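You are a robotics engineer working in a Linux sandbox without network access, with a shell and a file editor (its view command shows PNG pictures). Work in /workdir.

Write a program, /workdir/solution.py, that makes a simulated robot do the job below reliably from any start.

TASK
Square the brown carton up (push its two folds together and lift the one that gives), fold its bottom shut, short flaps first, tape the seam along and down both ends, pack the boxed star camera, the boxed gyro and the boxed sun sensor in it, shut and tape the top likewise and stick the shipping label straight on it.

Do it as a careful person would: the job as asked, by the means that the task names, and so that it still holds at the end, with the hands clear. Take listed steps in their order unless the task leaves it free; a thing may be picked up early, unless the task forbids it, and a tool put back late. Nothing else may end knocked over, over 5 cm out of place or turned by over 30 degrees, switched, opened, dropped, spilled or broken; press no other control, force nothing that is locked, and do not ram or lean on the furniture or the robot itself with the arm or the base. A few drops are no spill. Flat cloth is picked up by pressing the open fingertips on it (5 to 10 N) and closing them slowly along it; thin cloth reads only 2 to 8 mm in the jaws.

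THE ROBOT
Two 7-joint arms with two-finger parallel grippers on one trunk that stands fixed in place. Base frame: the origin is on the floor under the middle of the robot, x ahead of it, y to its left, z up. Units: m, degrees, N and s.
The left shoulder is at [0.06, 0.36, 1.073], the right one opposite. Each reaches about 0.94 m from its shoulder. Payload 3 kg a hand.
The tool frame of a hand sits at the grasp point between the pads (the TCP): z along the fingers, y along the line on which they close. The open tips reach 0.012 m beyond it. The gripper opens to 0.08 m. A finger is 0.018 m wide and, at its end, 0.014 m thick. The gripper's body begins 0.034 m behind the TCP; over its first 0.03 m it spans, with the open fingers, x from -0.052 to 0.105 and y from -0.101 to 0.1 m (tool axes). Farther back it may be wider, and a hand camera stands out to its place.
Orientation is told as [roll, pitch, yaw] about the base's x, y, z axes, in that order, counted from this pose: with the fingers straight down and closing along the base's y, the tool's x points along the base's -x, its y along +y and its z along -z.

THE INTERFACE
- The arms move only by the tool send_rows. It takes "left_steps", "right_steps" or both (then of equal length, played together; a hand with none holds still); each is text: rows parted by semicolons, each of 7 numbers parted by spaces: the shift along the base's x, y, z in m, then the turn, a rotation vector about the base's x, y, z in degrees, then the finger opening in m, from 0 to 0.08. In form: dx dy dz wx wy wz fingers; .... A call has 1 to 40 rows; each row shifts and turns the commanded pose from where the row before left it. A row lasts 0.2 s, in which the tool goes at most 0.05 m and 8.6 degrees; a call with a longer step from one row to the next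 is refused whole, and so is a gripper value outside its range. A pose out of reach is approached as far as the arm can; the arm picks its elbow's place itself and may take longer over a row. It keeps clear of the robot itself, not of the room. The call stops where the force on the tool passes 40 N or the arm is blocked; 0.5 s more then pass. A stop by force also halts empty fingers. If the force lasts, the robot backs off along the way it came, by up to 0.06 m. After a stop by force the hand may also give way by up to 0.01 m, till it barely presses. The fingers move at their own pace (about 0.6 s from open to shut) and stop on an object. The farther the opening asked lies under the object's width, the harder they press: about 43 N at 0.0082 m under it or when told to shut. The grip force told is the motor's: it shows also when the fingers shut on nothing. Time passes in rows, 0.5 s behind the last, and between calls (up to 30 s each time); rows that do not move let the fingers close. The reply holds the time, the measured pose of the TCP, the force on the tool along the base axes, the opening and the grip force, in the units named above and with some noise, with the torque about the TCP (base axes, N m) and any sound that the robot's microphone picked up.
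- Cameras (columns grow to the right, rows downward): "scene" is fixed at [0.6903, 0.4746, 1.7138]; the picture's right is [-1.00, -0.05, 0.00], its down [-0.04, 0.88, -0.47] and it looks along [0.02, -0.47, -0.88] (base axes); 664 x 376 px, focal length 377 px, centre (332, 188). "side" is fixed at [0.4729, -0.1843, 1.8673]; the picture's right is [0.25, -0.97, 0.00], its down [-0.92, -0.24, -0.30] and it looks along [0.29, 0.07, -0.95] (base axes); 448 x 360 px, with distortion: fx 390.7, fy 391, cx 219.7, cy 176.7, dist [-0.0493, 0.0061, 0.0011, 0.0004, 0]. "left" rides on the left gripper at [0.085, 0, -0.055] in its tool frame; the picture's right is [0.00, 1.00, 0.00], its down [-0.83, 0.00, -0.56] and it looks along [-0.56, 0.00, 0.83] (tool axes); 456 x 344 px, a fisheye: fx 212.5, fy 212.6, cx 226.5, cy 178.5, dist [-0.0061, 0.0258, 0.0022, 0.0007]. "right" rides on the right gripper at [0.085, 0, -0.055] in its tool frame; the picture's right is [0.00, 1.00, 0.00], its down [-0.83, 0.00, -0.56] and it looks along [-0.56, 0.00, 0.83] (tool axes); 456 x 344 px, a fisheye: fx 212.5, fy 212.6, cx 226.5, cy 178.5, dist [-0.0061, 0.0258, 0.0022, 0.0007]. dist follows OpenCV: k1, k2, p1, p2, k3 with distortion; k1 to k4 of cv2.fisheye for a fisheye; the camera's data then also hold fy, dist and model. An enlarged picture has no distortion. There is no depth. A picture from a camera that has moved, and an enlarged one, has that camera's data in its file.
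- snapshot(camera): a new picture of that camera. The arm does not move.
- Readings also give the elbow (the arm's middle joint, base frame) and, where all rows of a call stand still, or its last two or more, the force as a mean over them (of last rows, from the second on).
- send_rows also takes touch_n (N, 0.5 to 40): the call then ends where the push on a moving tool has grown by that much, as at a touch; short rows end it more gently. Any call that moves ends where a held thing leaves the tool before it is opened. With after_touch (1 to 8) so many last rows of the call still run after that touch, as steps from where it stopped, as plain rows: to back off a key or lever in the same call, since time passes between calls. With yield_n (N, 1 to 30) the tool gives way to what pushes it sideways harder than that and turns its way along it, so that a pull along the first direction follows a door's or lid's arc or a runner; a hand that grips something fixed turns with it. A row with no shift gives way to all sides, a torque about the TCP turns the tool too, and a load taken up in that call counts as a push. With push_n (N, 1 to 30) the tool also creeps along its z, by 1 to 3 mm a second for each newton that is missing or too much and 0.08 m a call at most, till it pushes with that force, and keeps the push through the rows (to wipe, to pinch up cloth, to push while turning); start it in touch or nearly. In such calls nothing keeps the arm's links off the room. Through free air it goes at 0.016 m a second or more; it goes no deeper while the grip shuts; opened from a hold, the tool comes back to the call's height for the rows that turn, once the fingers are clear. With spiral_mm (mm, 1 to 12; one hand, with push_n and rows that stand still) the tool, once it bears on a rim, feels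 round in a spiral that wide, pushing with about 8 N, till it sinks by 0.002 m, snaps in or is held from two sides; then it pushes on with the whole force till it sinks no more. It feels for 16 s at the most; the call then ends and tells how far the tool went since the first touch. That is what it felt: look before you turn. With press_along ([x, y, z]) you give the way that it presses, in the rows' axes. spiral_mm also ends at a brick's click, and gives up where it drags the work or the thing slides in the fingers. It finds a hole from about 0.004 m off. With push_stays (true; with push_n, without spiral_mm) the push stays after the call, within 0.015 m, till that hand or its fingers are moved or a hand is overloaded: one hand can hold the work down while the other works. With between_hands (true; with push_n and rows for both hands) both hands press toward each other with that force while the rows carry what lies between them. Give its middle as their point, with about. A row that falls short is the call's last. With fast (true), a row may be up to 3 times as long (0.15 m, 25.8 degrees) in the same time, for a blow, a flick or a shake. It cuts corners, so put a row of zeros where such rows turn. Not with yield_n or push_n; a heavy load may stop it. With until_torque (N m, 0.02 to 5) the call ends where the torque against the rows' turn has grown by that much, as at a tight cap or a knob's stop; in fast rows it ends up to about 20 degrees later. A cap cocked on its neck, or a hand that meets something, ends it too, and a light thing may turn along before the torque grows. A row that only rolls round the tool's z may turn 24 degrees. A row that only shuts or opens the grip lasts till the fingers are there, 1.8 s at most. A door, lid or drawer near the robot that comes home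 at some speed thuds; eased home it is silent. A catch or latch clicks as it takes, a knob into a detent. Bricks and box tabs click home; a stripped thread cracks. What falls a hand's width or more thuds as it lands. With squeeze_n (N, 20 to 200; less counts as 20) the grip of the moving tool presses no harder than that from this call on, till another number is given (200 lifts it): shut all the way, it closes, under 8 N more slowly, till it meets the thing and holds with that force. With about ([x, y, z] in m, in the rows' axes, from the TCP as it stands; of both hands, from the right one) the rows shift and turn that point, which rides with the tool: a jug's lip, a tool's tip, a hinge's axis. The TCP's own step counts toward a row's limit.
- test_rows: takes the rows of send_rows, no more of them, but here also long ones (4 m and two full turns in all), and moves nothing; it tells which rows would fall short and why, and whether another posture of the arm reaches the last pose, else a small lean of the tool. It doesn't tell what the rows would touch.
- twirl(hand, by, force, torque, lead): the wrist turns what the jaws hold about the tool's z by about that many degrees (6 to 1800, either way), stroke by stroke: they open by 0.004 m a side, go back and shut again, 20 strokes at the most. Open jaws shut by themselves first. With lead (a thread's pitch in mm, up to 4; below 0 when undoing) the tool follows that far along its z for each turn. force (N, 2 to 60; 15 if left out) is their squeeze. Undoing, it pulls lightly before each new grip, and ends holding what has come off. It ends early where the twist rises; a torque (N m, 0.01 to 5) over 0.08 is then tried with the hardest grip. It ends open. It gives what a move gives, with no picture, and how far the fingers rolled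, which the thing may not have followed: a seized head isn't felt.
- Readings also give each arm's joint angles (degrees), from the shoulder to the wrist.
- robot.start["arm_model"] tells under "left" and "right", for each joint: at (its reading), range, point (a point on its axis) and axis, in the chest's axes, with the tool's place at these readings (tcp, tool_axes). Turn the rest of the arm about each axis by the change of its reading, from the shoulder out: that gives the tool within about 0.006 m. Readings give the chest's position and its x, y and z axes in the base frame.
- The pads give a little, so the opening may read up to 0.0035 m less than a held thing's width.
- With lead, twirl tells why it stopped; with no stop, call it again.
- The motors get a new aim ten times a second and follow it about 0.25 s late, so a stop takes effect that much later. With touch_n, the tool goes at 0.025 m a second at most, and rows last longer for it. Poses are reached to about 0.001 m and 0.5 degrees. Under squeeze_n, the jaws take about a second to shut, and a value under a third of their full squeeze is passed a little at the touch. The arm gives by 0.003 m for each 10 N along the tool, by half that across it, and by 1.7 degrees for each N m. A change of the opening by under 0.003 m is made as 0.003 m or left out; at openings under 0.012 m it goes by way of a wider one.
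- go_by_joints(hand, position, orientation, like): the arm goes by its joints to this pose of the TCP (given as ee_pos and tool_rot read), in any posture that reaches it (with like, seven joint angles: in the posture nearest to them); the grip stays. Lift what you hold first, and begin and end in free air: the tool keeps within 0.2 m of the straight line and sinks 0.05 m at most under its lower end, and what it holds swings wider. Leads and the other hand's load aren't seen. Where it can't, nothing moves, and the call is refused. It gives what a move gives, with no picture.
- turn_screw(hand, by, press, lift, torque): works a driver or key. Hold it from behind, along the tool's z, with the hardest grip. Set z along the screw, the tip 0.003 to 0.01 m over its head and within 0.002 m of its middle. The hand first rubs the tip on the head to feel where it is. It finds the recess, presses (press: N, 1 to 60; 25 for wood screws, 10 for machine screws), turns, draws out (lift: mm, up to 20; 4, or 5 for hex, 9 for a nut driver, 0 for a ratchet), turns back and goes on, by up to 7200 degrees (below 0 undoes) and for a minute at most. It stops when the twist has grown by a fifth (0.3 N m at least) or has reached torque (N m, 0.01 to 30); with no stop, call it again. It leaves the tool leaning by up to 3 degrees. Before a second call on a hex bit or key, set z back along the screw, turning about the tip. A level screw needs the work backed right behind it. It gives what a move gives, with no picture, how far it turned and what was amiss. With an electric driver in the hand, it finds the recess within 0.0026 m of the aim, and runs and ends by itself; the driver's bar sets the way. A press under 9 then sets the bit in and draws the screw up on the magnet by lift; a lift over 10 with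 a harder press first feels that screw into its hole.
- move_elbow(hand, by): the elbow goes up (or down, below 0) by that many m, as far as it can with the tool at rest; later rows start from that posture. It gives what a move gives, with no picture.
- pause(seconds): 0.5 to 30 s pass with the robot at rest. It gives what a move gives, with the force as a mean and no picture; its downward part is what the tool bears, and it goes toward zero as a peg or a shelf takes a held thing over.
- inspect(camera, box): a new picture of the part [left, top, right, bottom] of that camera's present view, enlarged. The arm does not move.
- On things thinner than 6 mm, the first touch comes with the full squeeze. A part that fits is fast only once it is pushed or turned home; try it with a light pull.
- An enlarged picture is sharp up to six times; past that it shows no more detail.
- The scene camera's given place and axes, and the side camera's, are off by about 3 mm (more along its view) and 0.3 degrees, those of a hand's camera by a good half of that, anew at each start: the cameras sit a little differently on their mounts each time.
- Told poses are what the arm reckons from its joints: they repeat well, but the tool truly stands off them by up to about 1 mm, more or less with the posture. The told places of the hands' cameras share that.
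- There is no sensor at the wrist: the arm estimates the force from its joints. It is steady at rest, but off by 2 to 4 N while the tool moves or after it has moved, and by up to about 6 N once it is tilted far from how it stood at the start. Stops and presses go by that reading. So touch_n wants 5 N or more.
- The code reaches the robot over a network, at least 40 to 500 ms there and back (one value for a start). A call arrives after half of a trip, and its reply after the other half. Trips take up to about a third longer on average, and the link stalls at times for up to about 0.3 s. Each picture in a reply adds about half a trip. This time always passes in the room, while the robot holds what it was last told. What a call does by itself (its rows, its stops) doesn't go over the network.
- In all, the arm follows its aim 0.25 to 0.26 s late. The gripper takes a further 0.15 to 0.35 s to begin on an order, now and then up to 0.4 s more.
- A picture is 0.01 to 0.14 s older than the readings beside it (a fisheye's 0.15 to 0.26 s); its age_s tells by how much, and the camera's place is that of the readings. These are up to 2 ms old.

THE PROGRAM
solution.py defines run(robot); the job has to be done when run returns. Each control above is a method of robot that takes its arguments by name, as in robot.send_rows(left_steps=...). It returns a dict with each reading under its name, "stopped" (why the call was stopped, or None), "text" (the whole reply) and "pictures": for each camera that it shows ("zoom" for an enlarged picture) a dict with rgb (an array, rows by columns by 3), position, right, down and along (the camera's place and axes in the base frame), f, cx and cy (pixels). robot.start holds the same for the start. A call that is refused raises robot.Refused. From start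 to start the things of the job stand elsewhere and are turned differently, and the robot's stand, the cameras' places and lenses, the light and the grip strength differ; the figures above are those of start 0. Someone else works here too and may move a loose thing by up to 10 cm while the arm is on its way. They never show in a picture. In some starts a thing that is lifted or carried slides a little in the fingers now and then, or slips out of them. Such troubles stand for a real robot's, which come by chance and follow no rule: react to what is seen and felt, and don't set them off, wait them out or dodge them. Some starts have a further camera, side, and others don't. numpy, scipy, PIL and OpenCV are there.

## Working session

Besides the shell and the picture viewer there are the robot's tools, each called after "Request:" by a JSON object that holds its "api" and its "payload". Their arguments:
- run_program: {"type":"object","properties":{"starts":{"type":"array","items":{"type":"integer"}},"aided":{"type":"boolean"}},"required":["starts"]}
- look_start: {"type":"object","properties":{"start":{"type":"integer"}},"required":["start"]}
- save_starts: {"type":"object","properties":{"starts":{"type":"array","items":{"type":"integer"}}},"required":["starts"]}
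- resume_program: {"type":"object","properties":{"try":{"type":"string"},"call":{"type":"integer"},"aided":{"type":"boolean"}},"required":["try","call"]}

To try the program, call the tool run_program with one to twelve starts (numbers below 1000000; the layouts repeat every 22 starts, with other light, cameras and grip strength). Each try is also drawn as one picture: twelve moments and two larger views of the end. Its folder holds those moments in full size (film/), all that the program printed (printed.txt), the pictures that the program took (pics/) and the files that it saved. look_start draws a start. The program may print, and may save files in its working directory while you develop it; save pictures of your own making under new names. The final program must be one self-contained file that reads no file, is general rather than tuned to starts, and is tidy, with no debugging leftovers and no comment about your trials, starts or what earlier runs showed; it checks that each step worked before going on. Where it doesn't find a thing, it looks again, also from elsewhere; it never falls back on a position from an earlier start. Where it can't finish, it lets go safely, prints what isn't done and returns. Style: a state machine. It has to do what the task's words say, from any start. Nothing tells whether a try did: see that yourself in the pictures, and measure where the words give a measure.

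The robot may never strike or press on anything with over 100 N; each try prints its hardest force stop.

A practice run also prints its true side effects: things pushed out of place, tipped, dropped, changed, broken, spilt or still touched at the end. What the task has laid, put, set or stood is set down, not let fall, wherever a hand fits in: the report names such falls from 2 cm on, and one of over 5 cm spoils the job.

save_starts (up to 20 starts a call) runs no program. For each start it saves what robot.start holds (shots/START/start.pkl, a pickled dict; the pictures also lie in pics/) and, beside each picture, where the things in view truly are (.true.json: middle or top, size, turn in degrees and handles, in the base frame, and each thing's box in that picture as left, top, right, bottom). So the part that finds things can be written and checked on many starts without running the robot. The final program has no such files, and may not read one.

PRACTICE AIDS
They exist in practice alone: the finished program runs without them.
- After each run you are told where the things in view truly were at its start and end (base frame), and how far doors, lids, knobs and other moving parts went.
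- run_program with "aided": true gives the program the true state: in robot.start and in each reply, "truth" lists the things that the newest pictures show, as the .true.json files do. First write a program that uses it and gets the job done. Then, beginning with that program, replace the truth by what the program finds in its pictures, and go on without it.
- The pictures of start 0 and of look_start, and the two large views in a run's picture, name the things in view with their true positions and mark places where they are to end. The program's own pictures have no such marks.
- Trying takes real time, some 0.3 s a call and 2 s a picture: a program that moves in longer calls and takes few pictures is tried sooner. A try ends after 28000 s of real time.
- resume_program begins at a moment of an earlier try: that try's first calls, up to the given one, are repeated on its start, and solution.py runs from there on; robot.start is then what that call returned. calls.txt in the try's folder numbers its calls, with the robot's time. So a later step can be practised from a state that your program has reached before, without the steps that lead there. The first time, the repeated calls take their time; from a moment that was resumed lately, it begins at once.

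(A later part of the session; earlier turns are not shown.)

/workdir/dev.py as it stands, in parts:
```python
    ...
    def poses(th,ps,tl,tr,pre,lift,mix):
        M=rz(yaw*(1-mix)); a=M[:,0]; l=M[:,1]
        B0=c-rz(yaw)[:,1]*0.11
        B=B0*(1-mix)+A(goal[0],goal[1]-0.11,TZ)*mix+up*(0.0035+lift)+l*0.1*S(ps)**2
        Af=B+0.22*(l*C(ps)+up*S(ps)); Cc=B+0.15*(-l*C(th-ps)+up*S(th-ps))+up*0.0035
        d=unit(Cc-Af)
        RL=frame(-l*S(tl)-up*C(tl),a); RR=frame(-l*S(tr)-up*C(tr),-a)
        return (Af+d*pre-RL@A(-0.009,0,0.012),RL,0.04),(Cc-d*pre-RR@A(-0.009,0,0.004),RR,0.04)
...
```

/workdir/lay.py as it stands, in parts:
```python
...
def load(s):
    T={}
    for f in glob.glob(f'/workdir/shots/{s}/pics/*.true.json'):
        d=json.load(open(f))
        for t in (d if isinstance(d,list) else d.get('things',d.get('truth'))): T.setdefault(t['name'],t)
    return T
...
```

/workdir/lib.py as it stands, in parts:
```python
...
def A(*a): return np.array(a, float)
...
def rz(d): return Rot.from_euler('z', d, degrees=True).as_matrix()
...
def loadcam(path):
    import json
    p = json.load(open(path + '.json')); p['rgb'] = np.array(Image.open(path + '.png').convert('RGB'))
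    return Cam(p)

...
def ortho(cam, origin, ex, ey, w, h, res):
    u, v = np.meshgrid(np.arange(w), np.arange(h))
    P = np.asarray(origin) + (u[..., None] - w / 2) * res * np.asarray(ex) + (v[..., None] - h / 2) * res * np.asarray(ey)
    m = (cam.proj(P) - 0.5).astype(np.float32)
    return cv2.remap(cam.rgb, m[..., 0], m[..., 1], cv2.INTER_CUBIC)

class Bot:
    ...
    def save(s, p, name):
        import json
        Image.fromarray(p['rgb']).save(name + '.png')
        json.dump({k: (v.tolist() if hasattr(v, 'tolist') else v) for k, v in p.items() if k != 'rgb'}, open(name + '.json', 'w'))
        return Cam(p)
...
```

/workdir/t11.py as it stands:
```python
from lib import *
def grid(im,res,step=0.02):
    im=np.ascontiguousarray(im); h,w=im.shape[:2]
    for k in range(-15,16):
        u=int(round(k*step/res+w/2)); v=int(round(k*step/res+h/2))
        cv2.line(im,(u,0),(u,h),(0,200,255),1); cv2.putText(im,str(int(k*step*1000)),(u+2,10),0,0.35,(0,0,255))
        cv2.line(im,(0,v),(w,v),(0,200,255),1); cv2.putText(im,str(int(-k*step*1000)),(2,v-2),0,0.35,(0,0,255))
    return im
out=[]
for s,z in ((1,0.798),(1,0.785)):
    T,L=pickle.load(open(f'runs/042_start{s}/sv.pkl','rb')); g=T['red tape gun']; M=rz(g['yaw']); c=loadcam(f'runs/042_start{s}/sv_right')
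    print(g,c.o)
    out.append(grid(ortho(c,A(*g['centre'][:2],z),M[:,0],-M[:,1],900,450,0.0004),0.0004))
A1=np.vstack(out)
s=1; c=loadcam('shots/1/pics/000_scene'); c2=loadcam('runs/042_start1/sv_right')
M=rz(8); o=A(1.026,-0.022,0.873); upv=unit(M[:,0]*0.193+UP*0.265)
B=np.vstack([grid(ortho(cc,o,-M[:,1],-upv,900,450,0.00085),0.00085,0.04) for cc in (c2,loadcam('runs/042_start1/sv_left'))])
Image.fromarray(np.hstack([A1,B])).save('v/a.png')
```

```bash
cd /workdir; mkdir -p src; cat > src/1_base.py <<'E'
"""Squares up the brown carton, tapes its bottom, packs the three boxed instruments, tapes its top and labels it.

Everything is found with the two hand cameras, by fitting models of the things to their coloured outlines.
The job is a state machine (class Job): each state looks, acts, checks its result and names the next state.
Lengths are in metres and angles in degrees, in the base frame unless stated otherwise.
"""
import itertools
from collections import namedtuple

import cv2
import numpy as np
from scipy.spatial.transform import Rotation

TABLE = 0.74
UP = np.array([0.0, 0.0, 1.0])
HANDS = ("left", "right")
SIDE = {"left": 1, "right": -1}
OPEN = 0.08


class Trouble(Exception):
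    """A step did not go as it should."""


# ---------------------------------------------------------------- geometry

Pose = namedtuple("Pose", "p R grip")
Block = namedtuple("Block", "centre R half")
FINGERS_DOWN = np.diag([-1.0, 1.0, -1.0])
CORNERS = np.array(list(itertools.product((-1.0, 1.0), repeat=3)))


def vec(*values):
    return np.array(values, float)


def sin(angle):
    return np.sin(np.radians(angle))


def cos(angle):
    return np.cos(np.radians(angle))


def wrap(angle, period=360):
    return (angle + period / 2) % period - period / 2


def unit(v):
    return v / np.linalg.norm(v)


def heading(v):
    return np.degrees(np.arctan2(v[1], v[0]))


def rot_y(angle):
    c, s = cos(angle), sin(angle)
    return np.array([[c, 0, s], [0, 1, 0], [-s, 0, c]])


def rot_z(angle):
    c, s = cos(angle), sin(angle)
    return np.array([[c, -s, 0], [s, c, 0], [0, 0, 1]])


def rot_vector(R):
    return Rotation.from_matrix(R).as_rotvec(degrees=True)


def nearest_rotation(M):
    u, _, vt = np.linalg.svd(np.array(M, float))
    return u @ vt


def axes_from(z, y):
    """Tool axes with the fingers along z, closing along y."""
    y = unit(y - z * (y @ z))
    return np.column_stack([np.cross(y, z), y, z])


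def leaning(yaw, lean=0):
    """Fingers down, turned by yaw, then leant so that the camera's side comes up."""
    return rot_z(yaw) @ rot_y(lean) @ FINGERS_DOWN


def shifted(pose, by, grip=None):
    return Pose(pose.p + by, pose.R, pose.grip if grip is None else grip)


def gripping(pose, grip):
    return Pose(pose.p, pose.R, grip)


def between(a, b, share):
    turn = Rotation.from_rotvec(rot_vector(b.R @ a.R.T) * share, degrees=True).as_matrix()
    return Pose(a.p + (b.p - a.p) * share, turn @ a.R, b.grip)


def block(origin, R, low, high):
    low, high = np.array(low, float), np.array(high, float)
    return Block(origin + R @ (low + high) / 2, R, np.abs(high - low) / 2)


def corners(b):
    return b.centre + (CORNERS * b.half) @ b.R.T


def clearance(points, blocks):
    """Least distance from the points to the blocks, below zero inside one."""
    least = 1.0
    for b in blocks:
        beyond = np.abs((points - b.centre) @ b.R) - b.half
        least = min(least, (np.linalg.norm(beyond.clip(0), axis=1) + beyond.max(1).clip(None, 0)).min())
    return least


def skin(blocks, spacing=0.018):
    """Points spread over the faces of the blocks."""
    points = []
    for b in blocks:
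        grid = np.array(list(itertools.product(*(np.linspace(-1, 1, int(2 * h / spacing) + 2) for h in b.half))))
        points.append(b.centre + (grid[np.abs(grid).max(1) == 1] * b.half) @ b.R.T)
    return np.vstack(points)


# ---------------------------------------------------------------- the robot's shape and kinematics

CAMERA_AT = vec(0.085, 0, -0.055)
CAMERA_AXES = nearest_rotation([[0, -0.827, -0.562], [1, 0, 0], [0, -0.562, 0.827]])


def hand_blocks(pose, camera=True):
    w = pose.grip / 2
    spans = [((-0.024, -0.102, -0.07), (0.024, 0.102, -0.034)), ((-0.032, -0.1, -0.11), (0.032, 0.1, -0.065)),
             ((-0.052, -0.017, -0.082), (-0.02, 0.017, -0.045)), ((-0.046, -0.046, -0.21), (0.046, 0.046, -0.11))]
    for side in (-1, 1):
        spans += [((-0.01, side * w, -0.012), (0.01, side * (w + 0.015), 0.012)),
                  ((-0.011, side * (w + 0.003), -0.034), (0.011, side * (w + 0.027), -0.01))]
    if camera:
        spans += [((0.075, -0.015, -0.082), (0.11, 0.015, -0.049)), ((0.03, -0.01, -0.105), (0.09, 0.01, -0.07))]
    return [block(pose.p, pose.R, *span) for span in spans]


HAND_SKINS = {}


def hand_points(poses):
    """Points on the hand's surface in all these poses."""
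    points = []
    for pose in poses:
        grip = round(pose.grip, 2)
        if grip not in HAND_SKINS:
            HAND_SKINS[grip] = skin(hand_blocks(Pose(np.zeros(3), np.eye(3), grip)))
        points.append(pose.p + HAND_SKINS[grip] @ pose.R.T)
    return np.vstack(points)


def looking(eye, target, grip=OPEN):
    """Pose that puts the hand's camera at eye, aimed at target, with the fingers on the far side."""
    along = unit(target - eye)
    right = unit(np.cross(UP, along))
    R = np.column_stack([right, np.cross(along, right), along]) @ CAMERA_AXES.T
    return Pose(eye - R @ CAMERA_AT, R, grip)


class Arm:
    """Kinematics of one arm, from the model that the robot tells."""

    EASY = vec(0, 15, 0, 110, 0, 65, -20)
    EASY_SPREAD = vec(60, 60, 60, 80, 80, 70, 200)

    def __init__(self, start, hand):
        model = start["arm_model"][hand]
        chest, axes = np.array(start["chest position"]), np.array(start["chest axes"]).T
        self.at, self.range = np.array(model["at"]), np.array(model["range"])
        self.points = chest + np.array(model["point"]) @ axes.T
        self.axes = np.array([unit(axes @ a) for a in model["axis"]])
        self.skew = np.array([np.cross(np.eye(3), a) for a in self.axes])
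        self.tcp = chest + axes @ model["tcp"]
        self.tool = nearest_rotation(axes @ np.array(model["tool_axes"]).T)

    def forward(self, q):
        """Tool position and axes, and each joint's point and axis."""
        t = np.radians(q - self.at)[:, None, None]
        turns = np.eye(3) + np.sin(t) * self.skew + (1 - np.cos(t)) * (self.skew @ self.skew)
        R, shift, points, axes = np.eye(3), np.zeros(3), np.empty((7, 3)), np.empty((7, 3))
        for i in range(7):
            points[i], axes[i] = R @ self.points[i] + shift, R @ self.axes[i]
            R = R @ turns[i]
            shift = points[i] - R @ self.points[i]
        return R @ self.tcp + shift, R @ self.tool, points, axes

    def inverse(self, pose, q, ease=30):
        """Joint angles for the pose, found from q and eased away from the limits; None if out of reach."""
        q = np.array(q, float)
        middle, half = self.range.mean(1), np.ptp(self.range, axis=1) / 2
        for step in range(ease + 25):
            p, R, points, axes = self.forward(q)
            error = np.r_[pose.p - p, 0.3 * cv2.Rodrigues(pose.R @ R.T)[0].ravel()]
            if step >= ease and np.linalg.norm(error) < 5e-4:
                return q
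            J = np.vstack([np.cross(axes, p - points).T, 0.3 * axes.T])
            used = (q - middle) / half
            weighted = np.clip(1 - used ** 12, 0.02, 1)[:, None] * J.T
            inverse = weighted @ np.linalg.inv(J @ weighted + 2e-4 * np.eye(6))
            dq = inverse @ error
            if step < ease:
                pull = -0.3 * used ** 7 - 4 * (q - self.EASY) / self.EASY_SPREAD ** 2
                dq += pull - inverse @ (J @ pull)
            dq *= min(1, 0.4 / (np.abs(dq).max() + 1e-9))
            q = np.clip(q + np.degrees(dq), self.range[:, 0], self.range[:, 1])
        return None

    def strain(self, q):
        """How awkward a posture is: far from the easy one, stretched, or near a limit."""
        room = np.minimum(q - self.range[:, 0], self.range[:, 1] - q)
        return (((q - self.EASY) / self.EASY_SPREAD) ** 2).sum() + ((25 - room).clip(0) ** 2).sum() / 100

    def posture(self, pose):
        """The least awkward joint angles for the pose, or None."""
        found = [self.inverse(pose, np.r_[self.EASY[:6], roll]) for roll in (-150, -45, 60)]
        return min((q for q in found if q is not None), key=self.strain, default=None)

    def follow(self, q, poses):
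        """The joint angles after going straight through the poses from q, or None if they cannot be followed."""
        last = Pose(*self.forward(q)[:2], 0)
        for pose in poses:
            n = int(max(np.linalg.norm(pose.p - last.p) / 0.06, np.linalg.norm(rot_vector(pose.R @ last.R.T)) / 15)) + 1
            for i in range(1, n + 1):
                q = self.inverse(between(last, pose, i / n), q, ease=3)
                if q is None:
                    return None
            last = pose
        return q

    def link_blocks(self, q):
        """Rough blocks round the forearm and the wrist."""
        points = self.forward(q)[2]
        blocks = []
        for a, b in ((points[3], points[4]), (points[4], points[6])):
            R = axes_from(unit(b - a), vec(0.1, 1, 0.01))
            blocks.append(block(a, R, (-0.09, -0.09, -0.06), (0.09, 0.09, np.linalg.norm(b - a) + 0.06)))
        return blocks

E
cat > src/2_vision.py <<'E'

# ---------------------------------------------------------------- seeing

def ramp(x, middle, width):
    return np.clip((x - middle) / width + 0.5, 0, 1)


class Picture:
    """One picture of a hand camera, with a map from 0 to 1 for each colour of interest."""

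    def __init__(self, data, hidden, white=None):
        self.rgb = cv2.GaussianBlur(np.asarray(data["rgb"], np.float32), (0, 0), 0.6)
        self.eye = np.array(data["position"], float)
        self.axes = nearest_rotation(np.column_stack([data["right"], data["down"], data["along"]]))
        self.focal, self.centre = vec(data["f"], data.get("fy", data["f"])), vec(data["cx"], data["cy"])
        self.fisheye = data.get("model") == "fisheye"
        self.dist = np.array(data["dist"], float) if data.get("dist") is not None else np.zeros(5)
        self.hidden = hidden
        self.white = self.table_colour() if white is None else white
        self.maps = self.colour_maps()

    def project(self, points):
        """Pixel places of points, with the pixels' middles at whole numbers."""
        x, y, z = np.moveaxis((points - self.eye) @ self.axes, -1, 0)
        k, r = self.dist, np.hypot(x, y) + 1e-12
        if self.fisheye:
            t = np.arctan2(r, z)
            scale = t * (1 + k[0] * t ** 2 + k[1] * t ** 4 + k[2] * t ** 6 + k[3] * t ** 8) / r
        else:
            z = z.clip(1e-3)
            scale = (1 + k[0] * (r / z) ** 2 + k[1] * (r / z) ** 4) / z
        return np.stack([x * scale, y * scale], -1) * self.focal + self.centre - 0.5

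    def sample(self, image, points):
        """The image's values at a grid of points, zero outside the picture."""
        uv = self.project(points).astype(np.float32)
        return cv2.remap(image, uv[..., 0], uv[..., 1], cv2.INTER_LINEAR)

    def table_colour(self):
        colours = self.sample(self.rgb, table_grid(0.55, 0.88, -0.55, 0.55, 0.01)).reshape(-1, 3)
        plain = (colours.max(1) > 60) & (colours.min(1) > 0.7 * colours.max(1))
        return np.median(colours[plain], axis=0)

    def colour_maps(self):
        r, g, b = np.moveaxis((self.rgb + 2) / (self.white + 2), -1, 0)
        greenness, warmth = (2 * g - r - b) / (r + g + b), (r - b) / (r + b)
        lit = (self.rgb.max(2) > 12).astype(np.float32)
        maps = {"red": ramp(-greenness, 0.135, 0.1) * (warmth > 0.08),
                "green": ramp(greenness, 0.11, 0.08) * (g > r) * (g > b),
                "yellow": ramp(greenness, 0.075, 0.05) * (r >= g) * (warmth > 0.12),
                "blue": ramp(-warmth, 0.21, 0.1) * (b > g)}
        vivid = cv2.dilate(np.max(list(maps.values()), axis=0).astype(np.float32), np.ones((3, 3)))
        maps["card"] = ramp(warmth, 0.12, 0.08) * (1 - vivid)
        maps["dark"] = ramp(-(r + g + b) / 3, -0.62, 0.2) * ramp(-warmth, -0.03, 0.06) * (1 - vivid)
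        maps["paper"] = 1 - ramp(warmth, 0.11, 0.08) * (1 - maps["red"])
        maps = {name: (m * lit).astype(np.float32) for name, m in maps.items()}
        for name in ("green", "yellow", "blue"):
            maps[name] = filled(maps[name])
        maps["vivid"] = np.max([maps[name] for name in ("red", "green", "yellow", "blue")], axis=0)
        maps["lit"], maps["warmth"] = cv2.erode(lit, np.ones((5, 5))), warmth.astype(np.float32)
        return maps

    def spots(self, colour, height, least_area):
        """Places of the colour's patches over the table, taken to lie at this height, the largest first."""
        step = 0.004
        grid = table_grid(0.46, 1.1, -0.72, 0.66, step) + UP * height
        patches = (self.sample(self.maps[colour], grid) > 0.5) & ~hits(self.eye, grid, self.hidden)
        _, _, stats, middles = cv2.connectedComponentsWithStats(patches.astype(np.uint8))
        areas = stats[1:, cv2.CC_STAT_AREA] * step ** 2
        return [grid[int(middles[1 + i, 1]), int(middles[1 + i, 0]), :2] for i in np.argsort(-areas)
                if areas[i] >= least_area]


def table_grid(x0, x1, y0, y1, step):
    x, y = np.meshgrid(np.arange(x0, x1, step), np.arange(y0, y1, step))
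    return np.stack([x, y, np.full_like(x, TABLE)], -1)


def filled(colour_map):
    """The map with each patch filled out to its convex outline, so that a box's white sticker counts too."""
    patches = cv2.morphologyEx((colour_map > 0.5).astype(np.uint8), cv2.MORPH_CLOSE, np.ones((3, 3)))
    inside = np.zeros_like(patches)
    for outline in cv2.findContours(patches, cv2.RETR_EXTERNAL, cv2.CHAIN_APPROX_SIMPLE)[0]:
        cv2.fillConvexPoly(inside, cv2.convexHull(outline), 1)
    return np.maximum(colour_map, cv2.erode(inside, np.ones((3, 3))))


def hits(eye, points, blocks, margin=0.003):
    """Whether the rays from the eye through the points meet any of the blocks."""
    hit = np.zeros(points.shape[:-1], bool)
    rays = (points - eye).astype(np.float32)
    for b in blocks:
        origin, per = (eye - b.centre) @ b.R, 1 / (rays @ b.R.astype(np.float32) + 1e-9)
        middle, span = -origin.astype(np.float32) * per, (b.half + margin).astype(np.float32) * np.abs(per)
        enter, leave = middle - span, middle + span
        enter = np.maximum(np.maximum(enter[..., 0], enter[..., 1]), enter[..., 2])
        hit |= np.minimum(np.minimum(leave[..., 0], leave[..., 1]), leave[..., 2]) > np.maximum(enter, 0)
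    return hit


class Window:
    """The part of a picture round a thing, as a pinhole view that scores outlines drawn into it.

    A pixel scores +1 for a colour that it has, -1 for one that it lacks, and 0 where something else is in the way.
    """

    SIZE = 240

    def __init__(self, picture, middle, radius, colours, hidden, decoys):
        distance = np.linalg.norm(middle - picture.eye)
        self.eye, self.axes = picture.eye, axes_from((middle - picture.eye) / distance, picture.axes[:, 1] + 1e-3)
        reach = min(radius / np.sqrt(max(distance ** 2 - radius ** 2, 1e-6)), 1.5)
        self.focal = self.SIZE / 2 / reach
        self.pixel = distance / self.focal
        u, v = np.meshgrid(*[np.arange(self.SIZE) - self.SIZE / 2] * 2)
        points = self.eye + np.stack([u, v, np.full_like(u, self.focal)], -1) @ self.axes.T * self.pixel

        def covered(blocks):
            coarse = hits(self.eye, points[::2, ::2], blocks).astype(np.uint8)
            return cv2.resize(cv2.dilate(coarse, np.ones((2, 2))), u.shape, interpolation=cv2.INTER_NEAREST) > 0

        known = (picture.sample(picture.maps["lit"], points) > 0.9) & ~covered(picture.hidden + hidden)
        vivid, decoy = picture.sample(picture.maps["vivid"], points), covered(decoys)
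        self.scores = {}
        for colour in colours:
            has = picture.sample(picture.maps[colour], points)
            score = (2 * has - 1) * known * (1 - (vivid - has).clip(0))
            score[decoy] = score[decoy].clip(None, 0)
            self.scores[colour] = cv2.GaussianBlur(score.astype(np.float32), (0, 0), 1.0)

    def masks(self, parts):
        """Where each colour shows when the convex parts are painted in their order."""
        seen = (np.vstack([points for _, points in parts]) - self.eye) @ self.axes
        uv = (seen[:, :2] / seen[:, 2:].clip(0.01) * self.focal + self.SIZE / 2).clip(-2000, 2000)
        uv, first = np.rint(uv * 16).astype(np.int32), 0
        canvas, numbers = np.zeros((self.SIZE, self.SIZE), np.uint8), {c: i + 1 for i, c in enumerate(self.scores)}
        for colour, points in parts:
            cv2.fillConvexPoly(canvas, cv2.convexHull(uv[first:first + len(points)]), numbers.get(colour, 0), shift=4)
            first += len(points)
        return {colour: canvas == number for colour, number in numbers.items()}

    def score(self, parts):
        return sum(self.scores[c][mask].sum() for c, mask in self.masks(parts).items()) * self.pixel ** 2

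    def agreement(self, parts):
        """Areas that agree with the outline, that disagree in and just round it, and of the whole outline."""
        right = wrong = whole = 0
        for colour, mask in self.masks(parts).items():
            score = self.scores[colour]
            around = (cv2.dilate(mask.astype(np.uint8), np.ones((21, 21))) > 0) & ~mask
            right += score[mask].clip(0).sum()
            wrong += score[around].clip(0).sum() - score[mask].clip(None, 0).sum()
            whole += mask.sum()
        return vec(right, wrong, whole) * self.pixel ** 2


Fit = namedtuple("Fit", "x match seen")


def climb(value, x, steps, halvings):
    """Pattern search for the greatest value near x."""
    x, steps = np.array(x, float), np.array(steps, float)
    best = value(x)
    for _ in range(halvings):
        for _ in range(12):
            before = x
            for move in np.diag(steps)[steps > 0]:
                for trial in (x + move, x - move):
                    if (v := value(trial)) > best:
                        x, best = trial, v
                        break
            if x is before:
                break
            if (v := value(2 * x - before)) > best:
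                x, best = 2 * x - before, v
        steps = steps / 2
    return best, x


def fit(pictures, shape, guesses, steps, hidden=(), decoys=(), roam=0.06):
    """The parameters with which shape(x), a list of coloured convex parts, best explains the pictures."""
    def windows(x, margin):
        parts = shape(x)
        points = np.vstack([p for _, p in parts])
        middle = (points.min(0) + points.max(0)) / 2
        radius = np.linalg.norm(points - middle, axis=1).max() + margin
        colours = sorted({c for c, _ in parts if c})
        return [Window(p, middle, radius, colours, list(hidden), list(decoys)) for p in pictures]

    def valuer(views, guess):
        def value(x):
            parts = shape(x)
            return sum(w.score(parts) for w in views) - 3e-6 * np.abs((x - guess)[free] / steps[free]).sum()
        return value

    guesses, steps = np.array(guesses, float), np.array(steps, float)
    free = steps > 0
    views = windows(guesses[0], roam)
    x = max((climb(valuer(views, g), g, steps, 3) for g in guesses), key=lambda found: found[0])[1]
    views = windows(x, 0.015)
    x = climb(valuer(views, x), x, steps / 4, 5)[1]
    areas = np.array([w.agreement(shape(x)) for w in views])
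    right, wrong, _ = areas.sum(0)
    return Fit(x, right / (right + wrong + 1e-9), (areas[:, 0] / (areas[:, 2] + 1e-9)).max())

E
cat > t14.py <<'E'
from lib import *
exec(open('t11.py').read().split('out=[]')[0])
T,L=pickle.load(open('runs/042_start4/sv.pkl','rb')); t=T['shipping label']; M=rz(t['yaw']+90); print(t,T['label feeder'])
c=loadcam('runs/042_start4/sv_left'); a=grid(ortho(c,A(*t['centre']),M[:,0],-M[:,1],800,600,0.00025),0.00025,0.01)
c=loadcam('runs/004_start0/feed') if False else loadcam('runs/038_start0/s2')
M=rz(24); b=grid(ortho(c,A(0.844,0.329,0.815),M[:,0],-M[:,1],800,600,0.00025),0.00025,0.01)
Image.fromarray(np.hstack([a,b])).save('v/a.png')
E
python t14.py
```

```text
{'name': 'shipping label', 'centre': [0.689, 0.419, 0.815], 'size': [0.076, 0.114, 0.0], 'yaw': -85.0, 'tilt': 0, 'foot_top_z': [0.814, 0.816]} {'name': 'label feeder', 'centre': [0.715, 0.422, 0.777], 'size': [0.12, 0.118, 0.075], 'yaw': -85.0, 'tilt': 0, 'foot_top_z': [0.74, 0.815]}
```

View /workdir/v/a.png

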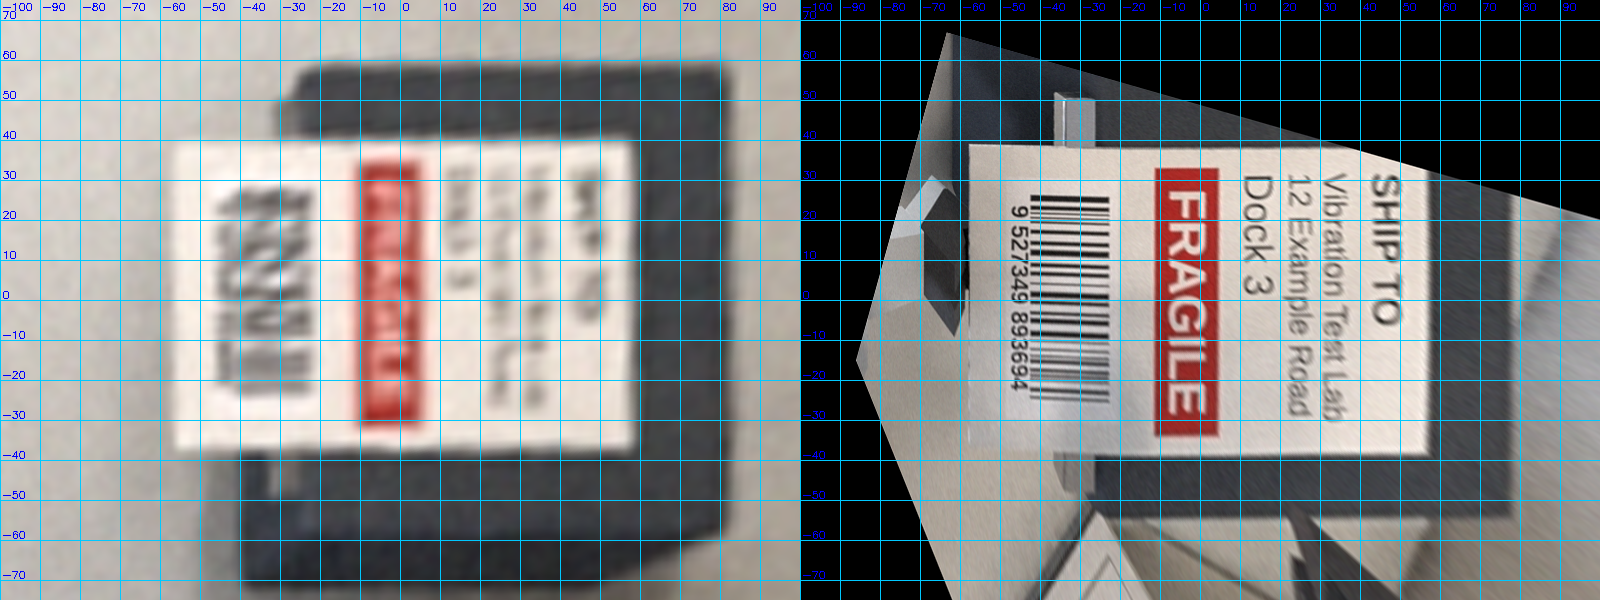

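```bash
cd /workdir && ls -la . src && cat src/1_base.py
```

```text
.:
total 308
drwxr-xr-x  9 agent agent   4096 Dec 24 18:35 .
drwxr-xr-x 22 root  root    4096 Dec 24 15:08 ..
drwxr-xr-x  2 agent agent   4096 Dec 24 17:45 __pycache__
-rw-r--r--  1 agent agent 161478 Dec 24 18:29 cmdlog.pkl
-rw-r--r--  1 agent agent  10227 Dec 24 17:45 dev.py
-rw-r--r--  1 agent agent    564 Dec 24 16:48 g1.py
-rw-r--r--  1 agent agent   2933 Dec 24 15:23 kin.py
-rw-r--r--  1 agent agent    676 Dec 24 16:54 lay.py
-rw-r--r--  1 agent agent   1099 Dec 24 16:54 laymap.py
-rw-r--r--  1 agent agent  10150 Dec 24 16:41 lib.py
-rw-r--r--  1 agent agent    680 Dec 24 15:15 mont.py
drwxr-xr-x  2 agent agent   4096 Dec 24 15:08 pics
drwxr-xr-x 51 agent agent   4096 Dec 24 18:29 runs
drwxr-xr-x 64 agent agent   4096 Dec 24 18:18 shots
-rw-r--r--  1 agent agent    447 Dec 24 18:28 solution.py
drwxr-xr-x  2 agent agent   4096 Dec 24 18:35 src
drwxr-xr-x  3 agent agent   4096 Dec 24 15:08 start0
-rw-r--r--  1 agent agent    839 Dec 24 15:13 summ.py
-rw-r--r--  1 agent agent   1195 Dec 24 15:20 t1.py
-rw-r--r--  1 agent agent    574 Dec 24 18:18 t10.py
-rw-r--r--  1 agent agent   1057 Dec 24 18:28 t11.py
-rw-r--r--  1 agent agent   2158 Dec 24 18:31 t12.py
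-rw-r--r--  1 agent agent    832 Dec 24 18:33 t13.py
-rw-r--r--  1 agent agent    523 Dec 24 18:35 t14.py
-rw-r--r--  1 agent agent    534 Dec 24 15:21 t2.py
-rw-r--r--  1 agent agent    595 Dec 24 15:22 t3.py
-rw-r--r--  1 agent agent    311 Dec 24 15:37 t4.py
-rw-r--r--  1 agent agent   1040 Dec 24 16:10 t5.py
-rw-r--r--  1 agent agent   1003 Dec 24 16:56 t6.py
-rw-r--r--  1 agent agent    635 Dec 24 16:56 t7.py
-rw-r--r--  1 agent agent    482 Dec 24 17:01 t8.py
-rw-r--r--  1 agent agent    376 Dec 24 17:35 t9.py
drwxr-xr-x  2 agent agent   4096 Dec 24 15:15 v

src:
total 32
drwxr-xr-x 2 agent agent  4096 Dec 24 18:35 .
drwxr-xr-x 9 agent agent  4096 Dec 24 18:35 ..
-rw-r--r-- 1 agent agent  8990 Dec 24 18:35 1_base.py
-rw-r--r-- 1 agent agent 10334 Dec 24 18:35 2_vision.py
"""Squares up the brown carton, tapes its bottom, packs the three boxed instruments, tapes its top and labels it.

Everything is found with the two hand cameras, by fitting models of the things to their coloured outlines.
The job is a state machine (class Job): each state looks, acts, checks its result and names the next state.
Lengths are in metres and angles in degrees, in the base frame unless stated otherwise.
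"""
import itertools
from collections import namedtuple

import cv2
import numpy as np
from scipy.spatial.transform import Rotation

TABLE = 0.74
UP = np.array([0.0, 0.0, 1.0])
HANDS = ("left", "right")
SIDE = {"left": 1, "right": -1}
OPEN = 0.08


class Trouble(Exception):
    """A step did not go as it should."""


# ---------------------------------------------------------------- geometry

Pose = namedtuple("Pose", "p R grip")
Block = namedtuple("Block", "centre R half")
FINGERS_DOWN = np.diag([-1.0, 1.0, -1.0])
CORNERS = np.array(list(itertools.product((-1.0, 1.0), repeat=3)))


def vec(*values):
    return np.array(values, float)


def sin(angle):
    return np.sin(np.radians(angle))


def cos(angle):
    return np.cos(np.radians(angle))


def wrap(angle, period=360):
    return (angle + period / 2) % period - period / 2


def unit(v):
    return v / np.linalg.norm(v)


def heading(v):
    return np.degrees(np.arctan2(v[1], v[0]))


def rot_y(angle):
    c, s = cos(angle), sin(angle)
    return np.array([[c, 0, s], [0, 1, 0], [-s, 0, c]])


def rot_z(angle):
    c, s = cos(angle), sin(angle)
    return np.array([[c, -s, 0], [s, c, 0], [0, 0, 1]])


def rot_vector(R):
    return Rotation.from_matrix(R).as_rotvec(degrees=True)


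def nearest_rotation(M):
    u, _, vt = np.linalg.svd(np.array(M, float))
    return u @ vt


def axes_from(z, y):
    """Tool axes with the fingers along z, closing along y."""
    y = unit(y - z * (y @ z))
    return np.column_stack([np.cross(y, z), y, z])


def leaning(yaw, lean=0):
    """Fingers down, turned by yaw, then leant so that the camera's side comes up."""
    return rot_z(yaw) @ rot_y(lean) @ FINGERS_DOWN


def shifted(pose, by, grip=None):
    return Pose(pose.p + by, pose.R, pose.grip if grip is None else grip)


def gripping(pose, grip):
    return Pose(pose.p, pose.R, grip)


def between(a, b, share):
    turn = Rotation.from_rotvec(rot_vector(b.R @ a.R.T) * share, degrees=True).as_matrix()
    return Pose(a.p + (b.p - a.p) * share, turn @ a.R, b.grip)


def block(origin, R, low, high):
    low, high = np.array(low, float), np.array(high, float)
    return Block(origin + R @ (low + high) / 2, R, np.abs(high - low) / 2)


def corners(b):
    return b.centre + (CORNERS * b.half) @ b.R.T


def clearance(points, blocks):
    """Least distance from the points to the blocks, below zero inside one."""
    least = 1.0
    for b in blocks:
        beyond = np.abs((points - b.centre) @ b.R) - b.half
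        least = min(least, (np.linalg.norm(beyond.clip(0), axis=1) + beyond.max(1).clip(None, 0)).min())
    return least


def skin(blocks, spacing=0.018):
    """Points spread over the faces of the blocks."""
    points = []
    for b in blocks:
        grid = np.array(list(itertools.product(*(np.linspace(-1, 1, int(2 * h / spacing) + 2) for h in b.half))))
        points.append(b.centre + (grid[np.abs(grid).max(1) == 1] * b.half) @ b.R.T)
    return np.vstack(points)


# ---------------------------------------------------------------- the robot's shape and kinematics

CAMERA_AT = vec(0.085, 0, -0.055)
CAMERA_AXES = nearest_rotation([[0, -0.827, -0.562], [1, 0, 0], [0, -0.562, 0.827]])


def hand_blocks(pose, camera=True):
    w = pose.grip / 2
    spans = [((-0.024, -0.102, -0.07), (0.024, 0.102, -0.034)), ((-0.032, -0.1, -0.11), (0.032, 0.1, -0.065)),
             ((-0.052, -0.017, -0.082), (-0.02, 0.017, -0.045)), ((-0.046, -0.046, -0.21), (0.046, 0.046, -0.11))]
    for side in (-1, 1):
        spans += [((-0.01, side * w, -0.012), (0.01, side * (w + 0.015), 0.012)),
                  ((-0.011, side * (w + 0.003), -0.034), (0.011, side * (w + 0.027), -0.01))]
    if camera:
        spans += [((0.075, -0.015, -0.082), (0.11, 0.015, -0.049)), ((0.03, -0.01, -0.105), (0.09, 0.01, -0.07))]
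    return [block(pose.p, pose.R, *span) for span in spans]


HAND_SKINS = {}


def hand_points(poses):
    """Points on the hand's surface in all these poses."""
    points = []
    for pose in poses:
        grip = round(pose.grip, 2)
        if grip not in HAND_SKINS:
            HAND_SKINS[grip] = skin(hand_blocks(Pose(np.zeros(3), np.eye(3), grip)))
        points.append(pose.p + HAND_SKINS[grip] @ pose.R.T)
    return np.vstack(points)


def looking(eye, target, grip=OPEN):
    """Pose that puts the hand's camera at eye, aimed at target, with the fingers on the far side."""
    along = unit(target - eye)
    right = unit(np.cross(UP, along))
    R = np.column_stack([right, np.cross(along, right), along]) @ CAMERA_AXES.T
    return Pose(eye - R @ CAMERA_AT, R, grip)


class Arm:
    """Kinematics of one arm, from the model that the robot tells."""

    EASY = vec(0, 15, 0, 110, 0, 65, -20)
    EASY_SPREAD = vec(60, 60, 60, 80, 80, 70, 200)

    def __init__(self, start, hand):
        model = start["arm_model"][hand]
        chest, axes = np.array(start["chest position"]), np.array(start["chest axes"]).T
        self.at, self.range = np.array(model["at"]), np.array(model["range"])
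        self.points = chest + np.array(model["point"]) @ axes.T
        self.axes = np.array([unit(axes @ a) for a in model["axis"]])
        self.skew = np.array([np.cross(np.eye(3), a) for a in self.axes])
        self.tcp = chest + axes @ model["tcp"]
        self.tool = nearest_rotation(axes @ np.array(model["tool_axes"]).T)

    def forward(self, q):
        """Tool position and axes, and each joint's point and axis."""
        t = np.radians(q - self.at)[:, None, None]
        turns = np.eye(3) + np.sin(t) * self.skew + (1 - np.cos(t)) * (self.skew @ self.skew)
        R, shift, points, axes = np.eye(3), np.zeros(3), np.empty((7, 3)), np.empty((7, 3))
        for i in range(7):
            points[i], axes[i] = R @ self.points[i] + shift, R @ self.axes[i]
            R = R @ turns[i]
            shift = points[i] - R @ self.points[i]
        return R @ self.tcp + shift, R @ self.tool, points, axes

    def inverse(self, pose, q, ease=30):
        """Joint angles for the pose, found from q and eased away from the limits; None if out of reach."""
        q = np.array(q, float)
        middle, half = self.range.mean(1), np.ptp(self.range, axis=1) / 2
        for step in range(ease + 25):
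            p, R, points, axes = self.forward(q)
            error = np.r_[pose.p - p, 0.3 * cv2.Rodrigues(pose.R @ R.T)[0].ravel()]
            if step >= ease and np.linalg.norm(error) < 5e-4:
                return q
            J = np.vstack([np.cross(axes, p - points).T, 0.3 * axes.T])
            used = (q - middle) / half
            weighted = np.clip(1 - used ** 12, 0.02, 1)[:, None] * J.T
            inverse = weighted @ np.linalg.inv(J @ weighted + 2e-4 * np.eye(6))
            dq = inverse @ error
            if step < ease:
                pull = -0.3 * used ** 7 - 4 * (q - self.EASY) / self.EASY_SPREAD ** 2
                dq += pull - inverse @ (J @ pull)
            dq *= min(1, 0.4 / (np.abs(dq).max() + 1e-9))
            q = np.clip(q + np.degrees(dq), self.range[:, 0], self.range[:, 1])
        return None

    def strain(self, q):
        """How awkward a posture is: far from the easy one, stretched, or near a limit."""
        room = np.minimum(q - self.range[:, 0], self.range[:, 1] - q)
        return (((q - self.EASY) / self.EASY_SPREAD) ** 2).sum() + ((25 - room).clip(0) ** 2).sum() / 100

    def posture(self, pose):
        """The least awkward joint angles for the pose, or None."""
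        found = [self.inverse(pose, np.r_[self.EASY[:6], roll]) for roll in (-150, -45, 60)]
        return min((q for q in found if q is not None), key=self.strain, default=None)

    def follow(self, q, poses):
        """The joint angles after going straight through the poses from q, or None if they cannot be followed."""
        last = Pose(*self.forward(q)[:2], 0)
        for pose in poses:
            n = int(max(np.linalg.norm(pose.p - last.p) / 0.06, np.linalg.norm(rot_vector(pose.R @ last.R.T)) / 15)) + 1
            for i in range(1, n + 1):
                q = self.inverse(between(last, pose, i / n), q, ease=3)
                if q is None:
                    return None
            last = pose
        return q

    def link_blocks(self, q):
        """Rough blocks round the forearm and the wrist."""
        points = self.forward(q)[2]
        blocks = []
        for a, b in ((points[3], points[4]), (points[4], points[6])):
            R = axes_from(unit(b - a), vec(0.1, 1, 0.01))
            blocks.append(block(a, R, (-0.09, -0.09, -0.06), (0.09, 0.09, np.linalg.norm(b - a) + 0.06)))
        return blocks
```

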